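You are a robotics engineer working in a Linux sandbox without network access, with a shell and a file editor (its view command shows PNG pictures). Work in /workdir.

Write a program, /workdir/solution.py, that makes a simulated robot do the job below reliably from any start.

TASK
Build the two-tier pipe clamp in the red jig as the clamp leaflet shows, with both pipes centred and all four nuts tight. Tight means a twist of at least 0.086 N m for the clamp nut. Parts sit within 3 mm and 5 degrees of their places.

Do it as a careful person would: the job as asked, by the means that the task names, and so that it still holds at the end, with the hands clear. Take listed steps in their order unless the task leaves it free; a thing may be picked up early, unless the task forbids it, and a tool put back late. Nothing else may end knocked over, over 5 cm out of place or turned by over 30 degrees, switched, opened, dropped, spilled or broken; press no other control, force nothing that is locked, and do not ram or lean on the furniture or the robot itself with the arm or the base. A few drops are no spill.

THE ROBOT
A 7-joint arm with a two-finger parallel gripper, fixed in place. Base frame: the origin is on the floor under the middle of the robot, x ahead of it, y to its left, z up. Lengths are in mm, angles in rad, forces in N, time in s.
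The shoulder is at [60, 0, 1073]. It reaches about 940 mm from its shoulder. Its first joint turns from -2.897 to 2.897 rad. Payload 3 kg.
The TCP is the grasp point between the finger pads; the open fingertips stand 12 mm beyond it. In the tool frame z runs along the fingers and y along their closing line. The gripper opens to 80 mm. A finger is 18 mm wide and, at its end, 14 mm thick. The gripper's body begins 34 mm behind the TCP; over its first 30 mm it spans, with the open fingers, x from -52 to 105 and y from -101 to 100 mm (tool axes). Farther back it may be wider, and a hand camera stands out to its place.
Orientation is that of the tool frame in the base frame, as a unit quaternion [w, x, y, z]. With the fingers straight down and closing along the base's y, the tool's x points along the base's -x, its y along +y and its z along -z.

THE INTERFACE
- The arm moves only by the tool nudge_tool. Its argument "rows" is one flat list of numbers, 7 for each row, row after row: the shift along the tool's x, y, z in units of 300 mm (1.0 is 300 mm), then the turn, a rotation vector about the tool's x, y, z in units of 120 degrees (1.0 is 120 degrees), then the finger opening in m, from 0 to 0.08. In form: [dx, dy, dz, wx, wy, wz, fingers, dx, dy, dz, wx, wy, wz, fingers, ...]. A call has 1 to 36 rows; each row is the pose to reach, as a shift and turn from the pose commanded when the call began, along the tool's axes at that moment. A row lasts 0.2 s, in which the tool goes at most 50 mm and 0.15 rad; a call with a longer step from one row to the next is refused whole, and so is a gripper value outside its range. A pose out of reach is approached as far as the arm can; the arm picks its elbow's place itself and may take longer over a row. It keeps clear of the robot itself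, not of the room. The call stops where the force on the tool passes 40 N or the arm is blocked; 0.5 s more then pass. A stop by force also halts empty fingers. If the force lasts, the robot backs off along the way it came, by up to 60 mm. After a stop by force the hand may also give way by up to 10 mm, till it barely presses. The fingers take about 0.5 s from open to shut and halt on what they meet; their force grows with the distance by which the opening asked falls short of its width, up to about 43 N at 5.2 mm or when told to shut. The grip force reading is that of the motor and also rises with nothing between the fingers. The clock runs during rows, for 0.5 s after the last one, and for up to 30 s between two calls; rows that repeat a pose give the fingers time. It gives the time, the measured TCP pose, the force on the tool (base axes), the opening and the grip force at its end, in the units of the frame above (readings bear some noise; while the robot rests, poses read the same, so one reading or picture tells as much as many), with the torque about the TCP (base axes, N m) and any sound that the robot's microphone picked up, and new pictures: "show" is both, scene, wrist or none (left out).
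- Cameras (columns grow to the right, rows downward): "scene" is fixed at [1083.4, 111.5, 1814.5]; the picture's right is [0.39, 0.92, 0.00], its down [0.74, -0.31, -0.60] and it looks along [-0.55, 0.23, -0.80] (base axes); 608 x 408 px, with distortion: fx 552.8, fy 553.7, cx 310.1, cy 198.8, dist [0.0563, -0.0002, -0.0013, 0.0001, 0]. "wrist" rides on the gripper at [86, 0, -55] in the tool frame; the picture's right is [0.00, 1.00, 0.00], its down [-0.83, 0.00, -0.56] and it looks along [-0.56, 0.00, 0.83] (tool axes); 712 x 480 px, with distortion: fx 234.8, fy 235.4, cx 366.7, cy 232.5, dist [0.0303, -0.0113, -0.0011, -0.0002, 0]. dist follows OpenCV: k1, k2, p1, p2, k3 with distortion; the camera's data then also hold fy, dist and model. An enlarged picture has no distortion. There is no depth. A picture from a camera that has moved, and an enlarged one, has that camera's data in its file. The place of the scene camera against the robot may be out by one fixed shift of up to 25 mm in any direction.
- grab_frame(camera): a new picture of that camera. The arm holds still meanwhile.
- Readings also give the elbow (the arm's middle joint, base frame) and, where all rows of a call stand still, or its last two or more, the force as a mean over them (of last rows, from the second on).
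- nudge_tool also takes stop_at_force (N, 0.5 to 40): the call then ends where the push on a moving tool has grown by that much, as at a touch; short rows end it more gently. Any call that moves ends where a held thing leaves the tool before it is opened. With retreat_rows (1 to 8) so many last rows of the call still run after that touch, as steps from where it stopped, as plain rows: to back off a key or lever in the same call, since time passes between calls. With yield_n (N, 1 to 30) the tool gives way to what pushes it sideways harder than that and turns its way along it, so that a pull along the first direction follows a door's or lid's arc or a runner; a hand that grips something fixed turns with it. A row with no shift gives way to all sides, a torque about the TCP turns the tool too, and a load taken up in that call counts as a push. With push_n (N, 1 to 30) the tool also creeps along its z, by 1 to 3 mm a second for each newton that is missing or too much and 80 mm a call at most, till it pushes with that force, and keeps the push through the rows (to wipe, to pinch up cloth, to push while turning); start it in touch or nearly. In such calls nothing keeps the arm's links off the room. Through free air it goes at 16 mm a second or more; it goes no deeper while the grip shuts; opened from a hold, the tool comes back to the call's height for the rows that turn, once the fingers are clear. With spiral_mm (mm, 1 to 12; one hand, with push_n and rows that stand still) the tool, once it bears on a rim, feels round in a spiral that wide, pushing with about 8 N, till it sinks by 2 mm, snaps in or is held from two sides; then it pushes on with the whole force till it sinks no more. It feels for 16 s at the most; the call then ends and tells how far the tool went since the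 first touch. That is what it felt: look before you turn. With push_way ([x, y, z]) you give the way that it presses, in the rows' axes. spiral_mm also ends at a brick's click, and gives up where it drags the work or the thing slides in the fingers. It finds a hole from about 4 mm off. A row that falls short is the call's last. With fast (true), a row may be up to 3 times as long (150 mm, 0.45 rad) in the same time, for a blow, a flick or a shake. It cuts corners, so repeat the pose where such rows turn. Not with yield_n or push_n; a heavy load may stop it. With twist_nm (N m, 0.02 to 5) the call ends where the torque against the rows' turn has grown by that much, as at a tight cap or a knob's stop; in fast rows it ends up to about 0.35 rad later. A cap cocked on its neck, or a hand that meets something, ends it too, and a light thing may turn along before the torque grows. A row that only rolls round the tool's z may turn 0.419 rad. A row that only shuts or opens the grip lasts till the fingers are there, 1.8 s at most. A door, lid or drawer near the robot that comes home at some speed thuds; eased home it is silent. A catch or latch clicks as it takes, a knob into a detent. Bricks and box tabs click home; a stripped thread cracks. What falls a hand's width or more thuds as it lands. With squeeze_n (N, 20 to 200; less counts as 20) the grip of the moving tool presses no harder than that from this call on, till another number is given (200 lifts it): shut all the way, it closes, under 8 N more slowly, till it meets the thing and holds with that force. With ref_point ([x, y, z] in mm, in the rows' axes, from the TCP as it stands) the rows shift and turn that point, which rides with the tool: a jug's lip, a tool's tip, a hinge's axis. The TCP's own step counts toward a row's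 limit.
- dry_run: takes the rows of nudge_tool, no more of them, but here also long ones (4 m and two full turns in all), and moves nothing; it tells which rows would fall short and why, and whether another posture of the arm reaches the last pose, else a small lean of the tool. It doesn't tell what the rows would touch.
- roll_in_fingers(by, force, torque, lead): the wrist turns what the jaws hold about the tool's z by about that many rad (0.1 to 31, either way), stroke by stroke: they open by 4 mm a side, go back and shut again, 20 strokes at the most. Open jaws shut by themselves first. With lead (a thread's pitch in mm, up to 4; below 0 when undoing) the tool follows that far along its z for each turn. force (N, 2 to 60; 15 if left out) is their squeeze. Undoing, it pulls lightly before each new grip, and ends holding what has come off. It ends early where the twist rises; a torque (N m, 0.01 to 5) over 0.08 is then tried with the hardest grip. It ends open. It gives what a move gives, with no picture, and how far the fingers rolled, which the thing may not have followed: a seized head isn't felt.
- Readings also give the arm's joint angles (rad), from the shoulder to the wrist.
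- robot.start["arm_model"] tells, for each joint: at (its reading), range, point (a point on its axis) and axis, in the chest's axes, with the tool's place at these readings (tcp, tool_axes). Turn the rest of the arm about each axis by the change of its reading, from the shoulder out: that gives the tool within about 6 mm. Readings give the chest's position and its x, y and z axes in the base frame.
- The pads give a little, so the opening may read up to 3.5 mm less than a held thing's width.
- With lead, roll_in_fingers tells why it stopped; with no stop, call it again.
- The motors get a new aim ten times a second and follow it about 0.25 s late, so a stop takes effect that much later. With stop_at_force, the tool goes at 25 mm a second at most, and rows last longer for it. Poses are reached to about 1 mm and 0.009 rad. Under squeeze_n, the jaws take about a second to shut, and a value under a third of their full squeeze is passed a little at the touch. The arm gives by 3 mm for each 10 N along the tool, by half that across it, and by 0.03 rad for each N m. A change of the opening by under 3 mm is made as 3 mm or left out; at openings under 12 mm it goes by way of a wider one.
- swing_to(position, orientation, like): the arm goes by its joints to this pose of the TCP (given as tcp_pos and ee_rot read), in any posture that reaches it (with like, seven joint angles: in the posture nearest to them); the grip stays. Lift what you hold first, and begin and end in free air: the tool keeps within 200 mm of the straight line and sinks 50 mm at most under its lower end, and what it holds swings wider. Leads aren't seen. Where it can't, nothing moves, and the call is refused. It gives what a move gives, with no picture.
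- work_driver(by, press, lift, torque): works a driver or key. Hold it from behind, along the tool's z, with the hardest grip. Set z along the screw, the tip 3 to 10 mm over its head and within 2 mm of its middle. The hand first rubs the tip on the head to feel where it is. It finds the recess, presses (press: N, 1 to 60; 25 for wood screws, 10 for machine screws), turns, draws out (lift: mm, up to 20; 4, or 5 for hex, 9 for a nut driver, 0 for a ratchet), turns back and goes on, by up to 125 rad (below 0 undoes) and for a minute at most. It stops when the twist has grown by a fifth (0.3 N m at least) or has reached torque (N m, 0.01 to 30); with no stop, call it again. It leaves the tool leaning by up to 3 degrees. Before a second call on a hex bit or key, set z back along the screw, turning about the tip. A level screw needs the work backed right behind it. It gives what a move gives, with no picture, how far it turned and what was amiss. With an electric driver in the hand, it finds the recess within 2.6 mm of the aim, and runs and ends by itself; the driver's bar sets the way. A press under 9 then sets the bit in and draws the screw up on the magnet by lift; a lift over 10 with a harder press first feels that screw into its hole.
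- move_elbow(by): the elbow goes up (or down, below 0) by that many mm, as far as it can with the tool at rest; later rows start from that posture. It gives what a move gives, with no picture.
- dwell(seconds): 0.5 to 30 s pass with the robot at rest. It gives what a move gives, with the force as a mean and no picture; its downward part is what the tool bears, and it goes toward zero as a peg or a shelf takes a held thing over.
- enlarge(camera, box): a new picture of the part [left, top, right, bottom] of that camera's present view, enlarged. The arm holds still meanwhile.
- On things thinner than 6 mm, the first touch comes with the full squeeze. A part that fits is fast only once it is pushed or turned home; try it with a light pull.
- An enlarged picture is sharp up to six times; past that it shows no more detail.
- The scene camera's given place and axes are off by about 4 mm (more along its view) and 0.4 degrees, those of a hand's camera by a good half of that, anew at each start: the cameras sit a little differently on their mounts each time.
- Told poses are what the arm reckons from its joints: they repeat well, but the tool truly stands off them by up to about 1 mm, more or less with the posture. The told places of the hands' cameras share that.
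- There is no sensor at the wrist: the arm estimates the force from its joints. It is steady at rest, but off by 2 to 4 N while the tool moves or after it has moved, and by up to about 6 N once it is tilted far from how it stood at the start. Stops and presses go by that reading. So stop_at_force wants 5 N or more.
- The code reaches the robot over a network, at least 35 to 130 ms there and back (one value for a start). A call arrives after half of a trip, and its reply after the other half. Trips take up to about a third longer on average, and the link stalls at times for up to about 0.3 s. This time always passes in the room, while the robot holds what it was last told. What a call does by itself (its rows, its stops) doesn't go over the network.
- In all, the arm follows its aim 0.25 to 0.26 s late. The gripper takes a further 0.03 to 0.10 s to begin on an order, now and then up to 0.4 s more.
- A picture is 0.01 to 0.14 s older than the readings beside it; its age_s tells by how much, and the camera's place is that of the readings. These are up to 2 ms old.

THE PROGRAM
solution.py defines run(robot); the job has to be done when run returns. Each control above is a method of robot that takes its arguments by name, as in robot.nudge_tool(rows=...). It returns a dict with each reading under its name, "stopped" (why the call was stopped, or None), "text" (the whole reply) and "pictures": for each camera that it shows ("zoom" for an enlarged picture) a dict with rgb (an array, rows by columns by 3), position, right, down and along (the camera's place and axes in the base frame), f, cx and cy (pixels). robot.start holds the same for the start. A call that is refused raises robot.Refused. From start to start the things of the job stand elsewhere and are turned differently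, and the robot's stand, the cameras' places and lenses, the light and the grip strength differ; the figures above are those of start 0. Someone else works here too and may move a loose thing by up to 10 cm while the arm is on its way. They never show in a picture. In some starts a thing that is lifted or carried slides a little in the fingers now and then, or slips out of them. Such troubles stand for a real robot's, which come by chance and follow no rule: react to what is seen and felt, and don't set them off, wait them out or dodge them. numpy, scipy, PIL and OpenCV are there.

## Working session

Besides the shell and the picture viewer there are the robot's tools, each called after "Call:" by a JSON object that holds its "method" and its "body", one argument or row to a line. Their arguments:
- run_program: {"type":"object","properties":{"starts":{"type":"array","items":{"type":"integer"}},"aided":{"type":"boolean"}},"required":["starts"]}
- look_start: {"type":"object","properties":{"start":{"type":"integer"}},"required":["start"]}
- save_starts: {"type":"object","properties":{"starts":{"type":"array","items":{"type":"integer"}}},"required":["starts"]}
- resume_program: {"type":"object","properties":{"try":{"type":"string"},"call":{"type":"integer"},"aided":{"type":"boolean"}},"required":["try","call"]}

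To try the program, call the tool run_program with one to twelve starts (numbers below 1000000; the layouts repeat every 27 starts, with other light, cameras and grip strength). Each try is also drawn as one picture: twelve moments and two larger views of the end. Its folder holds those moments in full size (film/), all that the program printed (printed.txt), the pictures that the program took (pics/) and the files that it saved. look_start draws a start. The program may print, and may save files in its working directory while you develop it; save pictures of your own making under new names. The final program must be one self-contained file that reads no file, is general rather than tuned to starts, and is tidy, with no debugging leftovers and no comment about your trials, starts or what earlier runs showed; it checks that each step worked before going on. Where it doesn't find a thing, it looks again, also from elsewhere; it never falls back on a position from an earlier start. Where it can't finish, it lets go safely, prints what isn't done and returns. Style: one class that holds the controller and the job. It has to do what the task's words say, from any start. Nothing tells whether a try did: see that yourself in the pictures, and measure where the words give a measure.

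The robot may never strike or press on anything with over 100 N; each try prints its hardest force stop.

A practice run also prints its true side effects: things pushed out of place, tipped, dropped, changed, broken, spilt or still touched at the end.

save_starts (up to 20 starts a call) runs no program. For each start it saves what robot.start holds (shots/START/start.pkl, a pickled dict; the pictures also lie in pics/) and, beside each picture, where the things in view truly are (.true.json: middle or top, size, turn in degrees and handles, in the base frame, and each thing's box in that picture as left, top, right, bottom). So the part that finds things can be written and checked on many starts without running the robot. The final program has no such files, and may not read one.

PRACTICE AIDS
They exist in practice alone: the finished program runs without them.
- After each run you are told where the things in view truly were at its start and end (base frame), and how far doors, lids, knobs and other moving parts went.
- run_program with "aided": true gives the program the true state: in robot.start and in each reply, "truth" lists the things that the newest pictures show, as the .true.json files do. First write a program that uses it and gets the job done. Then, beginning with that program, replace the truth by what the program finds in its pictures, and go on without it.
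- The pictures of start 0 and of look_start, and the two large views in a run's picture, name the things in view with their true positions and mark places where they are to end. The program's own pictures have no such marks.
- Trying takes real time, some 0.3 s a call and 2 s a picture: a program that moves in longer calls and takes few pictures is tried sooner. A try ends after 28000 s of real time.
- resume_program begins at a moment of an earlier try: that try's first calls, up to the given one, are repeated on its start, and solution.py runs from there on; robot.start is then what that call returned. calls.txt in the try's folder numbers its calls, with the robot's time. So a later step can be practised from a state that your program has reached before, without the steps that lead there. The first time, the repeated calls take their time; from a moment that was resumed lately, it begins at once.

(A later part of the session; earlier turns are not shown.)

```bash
        """Lifts the hand clear; a part that is neither held nor known any more is searched for at once."""
        where = self.tool[:3, 3]
        self.send(self.between(self.aim, self.raised(self.aim), 20))
        if self.held is not None and self.reply["finger_gap"] < self.held.width - 4.5:
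            self.held = None
            self.search(step.shape, where)

    def do_step(self, step):
        self.spoilt_grasps = []
        for tries_left in reversed(range(8)):
            try:
                self.try_step(step)
                self.built.append(step)
                return
            except (RuntimeError, self.robot.Refused):
                if not tries_left:
                    raise
            self.recover(step)

    def withdraw(self):
        """Lays down what is still held and takes the hand clear."""
        if self.held is not None:
            self.set_down(STEPS[len(self.built)])
        if self.board is not None:
            self.move(self.raised(self.aim), self.raised(shifted(self.raised(self.aim), 80 * Z)))

    def build(self):
        try:
            self.calibrate_camera()
            self.find_jig()
            self.place_clamp(self.jig.frame @ IN_JIG)
            self.survey()
            for step in STEPS:
                self.do_step(step)
        except (RuntimeError, self.robot.Refused) as trouble:
            print(f"Stopped: {trouble}. Not fitted: {', '.join(step.shape.name for step in STEPS[len(self.built):])}.")
        try:
            self.withdraw()
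        except (RuntimeError, self.robot.Refused) as trouble:
            print(f"The hand is not clear: {trouble}.")


def run(robot):
    ClampBuilder(robot).build()
E
sed -i 's/^from itertools import product/from itertools import count, product/' src/a_geometry.py
sed -i 's/    labels, count = ndimage.label(ndimage.binary_opening(wood/    labels, patches = ndimage.label(ndimage.binary_opening(wood/; s/    if not count:/    if not patches:/; s/minlength=count + 1/minlength=patches + 1/' src/d_search.py
sed -i 's/\bcount\b/samples/g' src/b_shapes.py
python3 - <<'E'
s=open('/workdir/src/c_vision.py').read()
s=s.replace("RESTING = (10, 10, 0.05, 0.0003, 0.0003, 0.3)\n","RESTING = (10, 10, 0.05, 0.0003, 0.0003, 0.3)\nSTANDING = (10, 10, 1, 0.001, 0.001, 0.3)\nGRIPPED = (10, 1, 10, 0.03, 0.3, 0.03)\n").replace("FREE = (","# How freely a fit may shift (mm) and turn (rad) a pose along and about x, y and z.\nFREE = (")
open('/workdir/src/c_vision.py','w').write(s)
s=open('/workdir/src/e_hand.py').read()
s=s.replace("WIDE_OPEN = 80.0","WIDE_OPEN, RELEASE, STAND_OFF = 80.0, 10, 45.0").replace("IN_JIG = pose(Z * 55)\n",'''IN_JIG = pose(Z * 55)
# The blocks that some parts are laid out on or between: the offset along the part's x and the half sizes.
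SUPPORTS = {SPACER.name: [(0, (6, 30, 8))], COVER.name: [(0, (6, 30, 8))],
            STUD_PLATE.name: [(x, (12, 28, 10)) for x in (45, -45)],
            **{pipe.name: [(x, (10, pipe.half[1] + 9, 8)) for x in (63, -63)] for pipe in (THICK_PIPE, THIN_PIPE)}}
''')
open('/workdir/src/e_hand.py','w').write(s)
E
cat > dev/tail.py <<'E'


# ---- development wrapper (never part of the final program)
import pickle as _pk, time as _tm, traceback as _tb
def _overlay(view,items):
    im=np.ascontiguousarray(np.clip(255*(view.rgb/255.)**0.7,0,255).astype(np.uint8))
    for shape,frame in items:
        for p in visible_edges(view,shape,frame)[1]: cv2.circle(im,(int(p[0]*16),int(p[1]*16)),18,(0,255,255),-1,cv2.LINE_AA,4)
    return im
def run(robot):
    np.set_printoptions(precision=1,suppress=True,linewidth=200)
    L=open('log.txt','w'); B=ClampBuilder; G=globals(); st=Record(n=0,depth=0,b=None,setbacks=[])
    def log(*a): print('%6.1f'%st.b.reply['clock'],*a,file=L,flush=True)
    def P(f,ref=None):
        f=f if ref is None else inverse(ref)@f
        return '%s y%.1f t%.1f'%(f[:3,3],np.degrees(np.arctan2(f[1,0],f[0,0])),np.degrees(tilt_of(f)))
    class R:
        start=robot.start; Refused=robot.Refused
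        def __getattr__(s,k):
            def f(**a):
                r=getattr(robot,k)(**a); o={x:y for x,y in a.items() if x!='rows'}
                if k not in('enlarge','grab_frame') and (r['stopped'] or set(o)-{'stop_at_force'}):
                    log('   call',k,o,'->',r['stopped'],'t',r['clock'],'tcp',r['tcp_pos'],'F',r['wrist_force'],'T',r['ft_torque'],'gap',r['finger_gap'],'q7',r['joint angles'][6])
                if 'sound' in r.get('text','') or 'heard' in r.get('text',''): log('   SOUND',[l for l in r['text'].split('\n') if 'sound' in l or 'heard' in l])
                return r
            return f
    def wrapfit(name):
        f=G[name]
        def g(view,shape,guess,*a,**k):
            if name=='best_fit': guess=list(guess)
            st.depth+=1
            try: r=f(view,shape,guess,*a,**k)
            finally: st.depth-=1
            if not st.depth and hasattr(view,'n') and not getattr(view,'area',0):
                g0=guess[0] if name=='best_fit' else guess; nm=getattr(shape,'name','fingers')
                log('  v%d'%view.n,name,nm,'m%.2f'%r[1],'d',r[0][:3,3]-g0[:3,3],'a%.1f'%np.degrees(apart(r[0],g0)[1]),'at',P(r[0]))
                cv2.imwrite('v%03d.jpg'%view.n,_overlay(view,[(shape,r[0])])[:,:,::-1],[1,80])
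                _pk.dump(dict(png=cv2.imencode('.jpg',view.rgb,[1,97,cv2.IMWRITE_JPEG_SAMPLING_FACTOR,cv2.IMWRITE_JPEG_SAMPLING_FACTOR_444])[1],camera=view.camera,focal=view.focal,centre=view.centre,shape=nm,guess=g0,result=r,
                    screens=[(getattr(t.shape,'name',None) or (t.shape.half[1]-29)*2,t.frame) for t in view.screens]),open('v%03d.pkl'%view.n,'wb'))
            return r
        G[name]=g
    for n in('fit','best_fit','settle'): wrapfit(n)
    def after(name,fn=None):
        f=getattr(B,name)
        def g(s,*a,**k):
            t=_tm.process_time()
            try: r=f(s,*a,**k)
            except Exception as e:
                if name=='try_step': log('SETBACK',repr(e)); st.setbacks.append('%d:%s'%(len(s.built),str(e)[:70]))
                raise
            if fn: fn(s,r,_tm.process_time()-t,*a)
            return r
        setattr(B,name,g)
    def looked(s,v,t,*a): st.n+=1; v.n=st.n
    def area(s,v,t,p): v.area=1; log(' area v%d'%v.n,local(s.board.frame,p)); cv2.imwrite('v%03d.jpg'%v.n,v.rgb[:,:,::-1])
    def surveyed(s,r,t):
        log('SURVEY cpu %.1f'%t,{k.name:s.missing(k) for k in KINDS if s.missing(k)},'jig',P(s.jig.frame),'board',P(s.board.frame))
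        for x in s.loose: log('   ',x.shape.name,P(x.frame,s.board.frame),'m%.2f'%x.match)
        _pk.dump(dict(loose=[(x.shape.name,x.frame,x.match) for x in s.loose],jig=s.jig.frame,board=s.board.frame,clutter=s.clutter.astype(np.float16),correction=s.correction),open('survey.pkl','wb'))
    after('look',looked); after('picture_of_area',area); after('survey',surveyed); after('try_step')
    after('plan_grasp',lambda s,g,t,p,step: log(' grasp',p.shape.name,P(p.frame,s.board.frame),'grip',P(inverse(g.tool)@p.frame),'w',g.width,'askew %.2f cost %.1f wt %.1f cpu %.1f'%(g.askew,g.cost,s.wrist_turn(g.tool),t)))
    after('plan_setting_down',lambda s,g,t,step: log(' set down',P(g@s.held.frame,s.board.frame),'cpu %.1f'%t))
    after('take',lambda s,r,t,*a: log(' taken gap',s.reply['finger_gap'],'q',np.array(s.reply['joint angles'])))
    after('feel_way',lambda s,r,t,*a: log('  felt short %.1f'%r,'F',s.reply['wrist_force']))
    after('lower',lambda s,r,t,step,plan: log(' lowered',P(s.tool@s.held.frame,s.clamp@step.frame),'fall',plan.fall,'F',s.reply['wrist_force']))
    after('do_step',lambda s,r,t,step: log('DONE',len(s.built),step.shape.name,'cpu %.1f real %d'%(t,_tm.time()-t0)))
    t0=_tm.time(); st.b=b=B(R())
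    try: MODE(b,log)
    except Exception: log(_tb.format_exc()); print(_tb.format_exc()[-600:])
    print('built',len(b.built),'real',int(_tm.time()-t0),st.setbacks)
def MODE(b,log): b.build()
E
cat > dev/mk.sh <<'E'
#!/bin/bash
# mk.sh final | dev [modefile]
cd /workdir; cat src/*.py > solution.py
if [ "$1" != final ]; then cat dev/tail.py $2 >> solution.py; fi
python3 -c "import solution" && wc -l solution.py
E
chmod +x dev/mk.sh; cat > dev/m_first.py <<'E'
def MODE(b,log):
    del STEPS[40:]
    b.calibrate_camera(); b.find_jig(); b.place_clamp(b.jig.frame@IN_JIG); b.survey()
    for s in STEPS[:4]: b.do_step(s)
    b.withdraw()
E
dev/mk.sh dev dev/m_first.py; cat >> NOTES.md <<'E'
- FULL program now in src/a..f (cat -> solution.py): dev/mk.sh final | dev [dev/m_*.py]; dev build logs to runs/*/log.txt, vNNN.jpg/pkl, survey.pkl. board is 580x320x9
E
```

```text
1391 solution.py
```

Call:
{"method": "run_program", "body": {
  "starts": [15]
}}

```text
start 15: the program ran to its end; ended at 136 s after 136 calls; force stops 0; side effects: none; picture: runs/015_start15/film.png
truly, at the start (base frame, mm): red clamp jig middle [303.0, 559.0, 760.0], turned 4.0 degrees; stud plate middle [296.0, 669.0, 807.0], turned 4.0 degrees; green half shell middle [289.0, 387.0, 756.0], turned 117.0 degrees; green half shell middle [-33.0, 518.0, 750.0], turned -2.0 degrees; thick steel pipe middle [311.0, 445.0, 761.0], turned -87.0 degrees; green half shell middle [56.0, 433.0, 759.0], turned 4.0 degrees; green half shell middle [169.0, 546.0, 759.0], turned 4.0 degrees; gold spacer plate middle [445.0, 458.0, 759.0], turned 4.0 degrees; gold spacer plate middle [505.0, 462.0, 759.0], turned 4.0 degrees; black half shell middle [-31.0, 626.0, 748.0], turned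 106.0 degrees; black half shell middle [103.0, 541.0, 757.0], turned 115.0 degrees; thin steel pipe middle [485.0, 682.0, 758.0], turned 94.0 degrees; black half shell middle [162.0, 650.0, 757.0], turned 4.0 degrees; black half shell middle [102.0, 646.0, 757.0], turned 4.0 degrees; silver cover plate middle [438.0, 558.0, 760.0], turned 4.0 degrees; silver cover plate middle [498.0, 562.0, 760.0], turned 4.0 degrees
truly, at the end (base frame, mm): red clamp jig middle [303.0, 559.0, 760.0], turned 4.0 degrees; stud plate middle [303.0, 559.0, 815.0], turned 4.0 degrees; green half shell middle [353.0, 562.0, 782.0], turned 3.0 degrees; green half shell middle [252.0, 555.0, 782.0], turned 3.0 degrees; green half shell middle [56.0, 433.0, 759.0], turned 4.0 degrees; black half shell middle [-31.0, 626.0, 748.0], turned 106.0 degrees; thin steel pipe middle [485.0, 682.0, 758.0], turned 94.0 degrees; black half shell middle [162.0, 650.0, 757.0], turned 4.0 degrees; black half shell middle [102.0, 646.0, 757.0], turned 4.0 degrees; silver cover plate middle [438.0, 558.0, 760.0], turned 4.0 degrees; clamp nut middle [638.0, 457.0, 744.0], turned -117.0 degrees; clamp nut middle [656.0, 595.0, 744.0], turned 123.0 degrees; clamp nut middle [565.0, 645.0, 753.0], turned 177.0 degrees; white counting rod middle [744.0, 533.0, 749.0], turned 6.0 degrees; green counting rod middle [789.0, 476.0, 749.0], turned 1.0 degrees; red counting rod middle [809.0, 598.0, 749.0], turned 0.0 degrees
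File "solution.py", line 1258, in try_step
    self.take(self.choose(step), step)
    ~~~~~~~~~^^^^^^^^^^^^^^^^^^^^^^^^^
  File "solution.py", line 1362, in g
    try: r=f(s,*a,**k)
           ~^^^^^^^^^^
  File "solution.py", line 1125, in take
    self.search(part.shape, part.frame[:3, 3])
    ~~~~~~~~~~~^^^^^^^^^^^^^^^^^^^^^^^^^^^^^^^
  File "solution.py", line 941, in search
    lies = [np.eye(3)] + [ON_SIDE] * (shape.half.max() < 40) + [LEANING] * (shape is NUT)
                         ~~~~~~~~~~^~~~~~~~~~~~~~~~~~~~~~~~~
TypeError: can't multiply sequence by non-int of type 'numpy.bool'

built 3 real 167 ["3:can't multiply sequence by non-int of type 'numpy.bool'"]
```

```bash
cd /workdir && ls src dev runs && wc -l src/*
```

```text
dev:
base.py
collect.py
common.py
det1.py
det2.py
draw.py
exp.py
exp1.py
exp2.py
exp2h.py
exp3.py
fake.py
fingercal.py
fitgeo.py
geo.py
m_first.py
mk.sh
mont.py
show.py
showv.py
tail.py
truthrel.py

runs:
002_start1
004_start1
005_start1
006_start0
006_start10
006_start3
007_start2
008_start2
009_start2
010_start2
011_start2
012_start0
012_start1
012_start10
012_start11
012_start2
012_start3
012_start4
012_start5
012_start6
012_start7
012_start8
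012_start9
013_start12
013_start13
013_start14
013_start15
013_start16
013_start17
013_start18
013_start19
013_start20
013_start21
013_start22
013_start23
014_start24
014_start25
014_start26
015_start15

src:
a_geometry.py
b_shapes.py
c_vision.py
d_search.py
e_hand.py
f_job.py
   81 src/a_geometry.py
  135 src/b_shapes.py
  157 src/c_vision.py
  180 src/d_search.py
  111 src/e_hand.py
  651 src/f_job.py
 1315 total
```

```bash
cd /workdir && cat src/a_geometry.py src/b_shapes.py
```

```text
"""Builds the two-tier pipe clamp in the red jig.

Every part is located by fitting its edges to enlarged pictures of the hand camera: where it lies, how it sits in
the fingers, and where it has ended. Lengths are in mm and angles in rad; poses are 4 x 4 matrices.
"""
from functools import lru_cache
from itertools import count, product
from types import SimpleNamespace as Record

import cv2
import numpy as np
from scipy import linalg, ndimage
from scipy.spatial.transform import Rotation

X, Y, Z = np.eye(3)
CORNERS = np.array(list(product((1, -1), repeat=3)))


# ---------------------------------------------------------------- poses

def turn(vector):
    return cv2.Rodrigues(np.array(vector, float))[0]


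def turn_vector(rotation):
    return Rotation.from_matrix(rotation).as_rotvec()


def pose(position=(0, 0, 0), rotation=np.eye(3)):
    result = np.eye(4)
    result[:3, :3], result[:3, 3] = rotation, position
    return result


def inverse(frame):
    return pose(-frame[:3, :3].T @ frame[:3, 3], frame[:3, :3].T)


def apply(frame, points):
    return np.asarray(points, float) @ frame[:3, :3].T + frame[:3, 3]


def local(frame, points):
    return (np.asarray(points, float) - frame[:3, 3]) @ frame[:3, :3]


def shifted(frame, shift):
    return pose(frame[:3, 3] + shift, frame[:3, :3])


def norm(vectors):
    return np.sqrt(np.sum(np.square(vectors), axis=-1))


def unit(vectors):
    return vectors / np.maximum(norm(vectors), 1e-9)[..., None]


def wrap(angle, period=2 * np.pi):
    return (angle + period / 2) % period - period / 2


def yaw_of(frame):
    return np.arctan2(frame[1, 0] - frame[0, 1], frame[0, 0] + frame[1, 1])


def tilt_of(frame):
    return np.arccos(np.clip(frame[2, 2], -1, 1))


def apart(a, b):
    """Distance and angle between two poses."""
    return norm(a[:3, 3] - b[:3, 3]), np.arccos(np.clip((np.sum(a[:3, :3] * b[:3, :3]) - 1) / 2, -1, 1))


def swing(source, target):
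    """The shortest rotation that takes one direction to another."""
    axis = np.cross(source, target)
    return turn(unit(axis) * np.arctan2(norm(axis), source @ target))


# ---------------------------------------------------------------- shapes of the parts, each about its middle

def box_distance(points, middle, half):
    excess = np.abs(points - middle) - half
    return norm(np.maximum(excess, 0)) + np.minimum(excess.max(axis=-1), 0)


def rod_distance(points, middle, radius, half, axis=2):
    offset = points - middle
    side, end = norm(np.delete(offset, axis, axis=-1)) - radius, np.abs(offset[..., axis]) - half
    return np.hypot(np.maximum(side, 0), np.maximum(end, 0)) + np.minimum(np.maximum(side, end), 0)


def quarter(points):
    return np.concatenate([np.abs(points[..., :2]), points[..., 2:]], axis=-1)


def line(a, b, step=2.5):
    """Samples of an edge: each row holds a point and the edge's direction there."""
    a, b = np.array(a, float), np.array(b, float)
    samples = max(1, int(norm(b - a) / step))
    share = (np.arange(samples)[:, None] + 0.5) / samples
    return np.hstack([a + share * (b - a), np.tile(unit(b - a), (samples, 1))])


def arc(middle, radius, u=X, v=Y, span=2 * np.pi, samples=24):
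    angle = (np.arange(samples)[:, None] + 0.5) / samples * span
    return np.hstack([middle + radius * (np.cos(angle) * u + np.sin(angle) * v), np.cos(angle) * v - np.sin(angle) * u])


def mirrored(edges):
    """Edges given for one quarter of a part, completed to the whole."""
    return np.vstack([edge * np.tile([x, y, 1], 2) for edge in edges for x, y in product((1, -1), repeat=2)])


def make_shape(name, colour, half, edges, distance, **more):
    """half: half sizes; distance: signed distance from the surface; rods: round lengths, seen by their outline;
    face: height of the edges that show best from above; period: the turn about z after which it looks the same;
    sided: whether it has an upper side; round: whether it looks the same however it is rolled about x;
    grips: rows of point, closing line, width and cost."""
    shape = dict(rods=[], face=half[2], period=np.pi, sided=True, round=False, grips=[])
    return Record(name=name, colour=colour, half=np.array(half, float), edges=edges, distance=distance,
                  **{**shape, **more})


def bar_shape(name, colour, height, groove=0.0):
    """A half shell with its groove upward, or a flat plate."""
    top = height / 2
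    edges = [line((14.85, 34.85, -top), (14.85, 34.85, top))]
    for z, start in ((top - 0.15, groove), (0.15 - top, 0)):
        edges += [line((0, 34.85, z), (15, 34.85, z)), line((14.85, start, z), (14.85, 35, z), 2.4),
                  arc((0, STUD_Y, z), 5.65, Y, X, np.pi, 12)]
    if groove:
        edges += [line((0, groove, top), (15, groove, top)), arc((15, 0, top), groove, Y, -Z, np.pi / 2, 7)]

    def distance(points):
        block = box_distance(points, 0, (15, 35, top))
        return np.maximum(block, groove - np.hypot(points[..., 1], points[..., 2] - top)) if groove else block

    grips = [(X * x, Y, 70, abs(x) / 10) for x in (0, 6, -6)]
    grips += [(Y * y - Z * groove / 3 * (y == 0), X, 30, 2 + abs(y) / 20) for y in (0, 14, -14, 24, -24)]
    return make_shape(name, colour, (15, 35, top), mirrored(edges), distance, sided=groove > 0, grips=grips)


def nut_shape():
    edges = [arc(Z * side * z, radius) for side in (1, -1) for z, radius in ((4, 5.26), (3.3, 4.57))]
    flat = np.vstack([line((8.5, 4.9, -3.3), (8.5, 4.9, 3.3), 1.5)]
                     + [line(*((8.5, 4.9 * y, side * (4 - 0.7 * y * y)) for y in ends), 1.1)
                        for side in (1, -1) for ends in ((-1, -1 / 3), (-1 / 3, 1 / 3), (1 / 3, 1))])
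    sixths = [turn(Z * k * np.pi / 3) for k in range(6)]
    edges += [np.hstack([flat[:, :3] @ sixth.T, flat[:, 3:] @ sixth.T]) for sixth in sixths]
    normals = np.array([sixth @ X for sixth in sixths[:3]])

    def distance(points):
        outside = np.maximum(np.abs(points @ normals.T).max(axis=-1) - 8.5, np.abs(points[..., 2]) - 4)
        return np.maximum(outside, np.clip(np.abs(points[..., 2]) + 1.26, 4.57, 5.26) - norm(points[..., :2]))

    grips = [(0 * X, sixth @ across, width, cost)
             for sixth in sixths[:3] for across, width, cost in ((X, 17, 0), (Y, 19, 3))]
    return make_shape("nut", "steel", (8.5, 9.8, 4), np.vstack(edges), distance,
                      period=np.pi / 3, sided=False, grips=grips)


def stud_plate_shape():
    edges = [line(start, (65, 30, z), 4) for z in (-48, -43.4) for start in ((0, 30, z), (65, 0, z))]
    edges += [arc((STUD_X, STUD_Y, 48), 3.4), arc((STUD_X, STUD_Y, 46.4), 4.9)]
    rods = [((x, y, 27), (x, y, 45), 4.8) for x, y in STUDS]

    def distance(points):
        return np.minimum(box_distance(points, Z * -45.7, (65, 30, 2.3)),
                          rod_distance(quarter(points), (STUD_X, STUD_Y, -0.8), 5, 47.2))

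    return make_shape("stud plate", "steel", (65, 30, 48), mirrored(edges), distance, rods=rods, face=-43.4,
                      grips=[(X * x - Z * 45.7, Y, 60, 0) for x in (10, -10)])


def pipe_shape(name, radius):
    """A pipe along x."""
    edges = [arc(X * end, r, Y, Z, samples=30) for end in (85, -85) for r in (radius, radius - 2.1)]
    grips = [(X * x, turn(X * roll) @ Y, 2 * radius, abs(x) / 20 + abs(roll))
             for x in (12, -12, 35, -35) for roll in (0, 0.3, -0.3, 0.6, -0.6)]
    return make_shape(name, "steel", (85, radius, radius), np.vstack(edges),
                      lambda points: rod_distance(points, 0, radius, 85, 0),
                      rods=[((-84, 0, 0), (84, 0, 0), radius)], face=0, sided=False, round=True, grips=grips)


def jig_shape():
    edges = [line(*ends, 3) for z in (-10.5, -3.8) for ends in (((0, 43.6, z), (76, 43.6, z)),
                                                                ((77.7, 0, z), (77.7, 42, z)))]
    for x, y, z in ((65.7, 30.65, 6.8), (65.7, 30.65, 11), (71.9, 36, 11)):
        edges += [line((37, y, z), (x - 0.7, y, z)), line((x, 0, z), (x, y, z))]
    edges += [line((36.1, 0, 6.8), (36.1, 30, 6.8)), line((36.1, 31, 11), (36.1, 36, 11))]

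    def distance(points):
        ends = np.maximum(box_distance(quarter(points), X * 54, (17.9, 36, 11)),
                          -box_distance(points, Z * 16.8, (65.7, 30.65, 10)))
        return np.minimum(ends, box_distance(points, Z * -7.15, (77.7, 43.6, 3.35)))

    return make_shape("jig", "red", (78, 44, 11), mirrored(edges), distance)


def block_shape(name, half):
    edges = [line(np.multiply(half, start), half, 6) for start in ((0, 1, 1), (1, 0, 1))]
    return make_shape(name, "wood", half, mirrored(edges), lambda points: box_distance(points, 0, half))


STUD_X, STUD_Y = 50.0, 22.5
STUDS = [(STUD_X, STUD_Y), (-STUD_X, -STUD_Y), (STUD_X, -STUD_Y), (-STUD_X, STUD_Y)]
BOARD = block_shape("board", (290, 160, 4.5))
JIG, STUD_PLATE, NUT = jig_shape(), stud_plate_shape(), nut_shape()
GREEN, BLACK = bar_shape("green half shell", "green", 20, 12.9), bar_shape("black half shell", "black", 16, 9.45)
SPACER, COVER = bar_shape("gold spacer plate", "gold", 4), bar_shape("silver cover plate", "steel", 7)
THICK_PIPE, THIN_PIPE = pipe_shape("thick pipe", 12.5), pipe_shape("thin pipe", 9)
```

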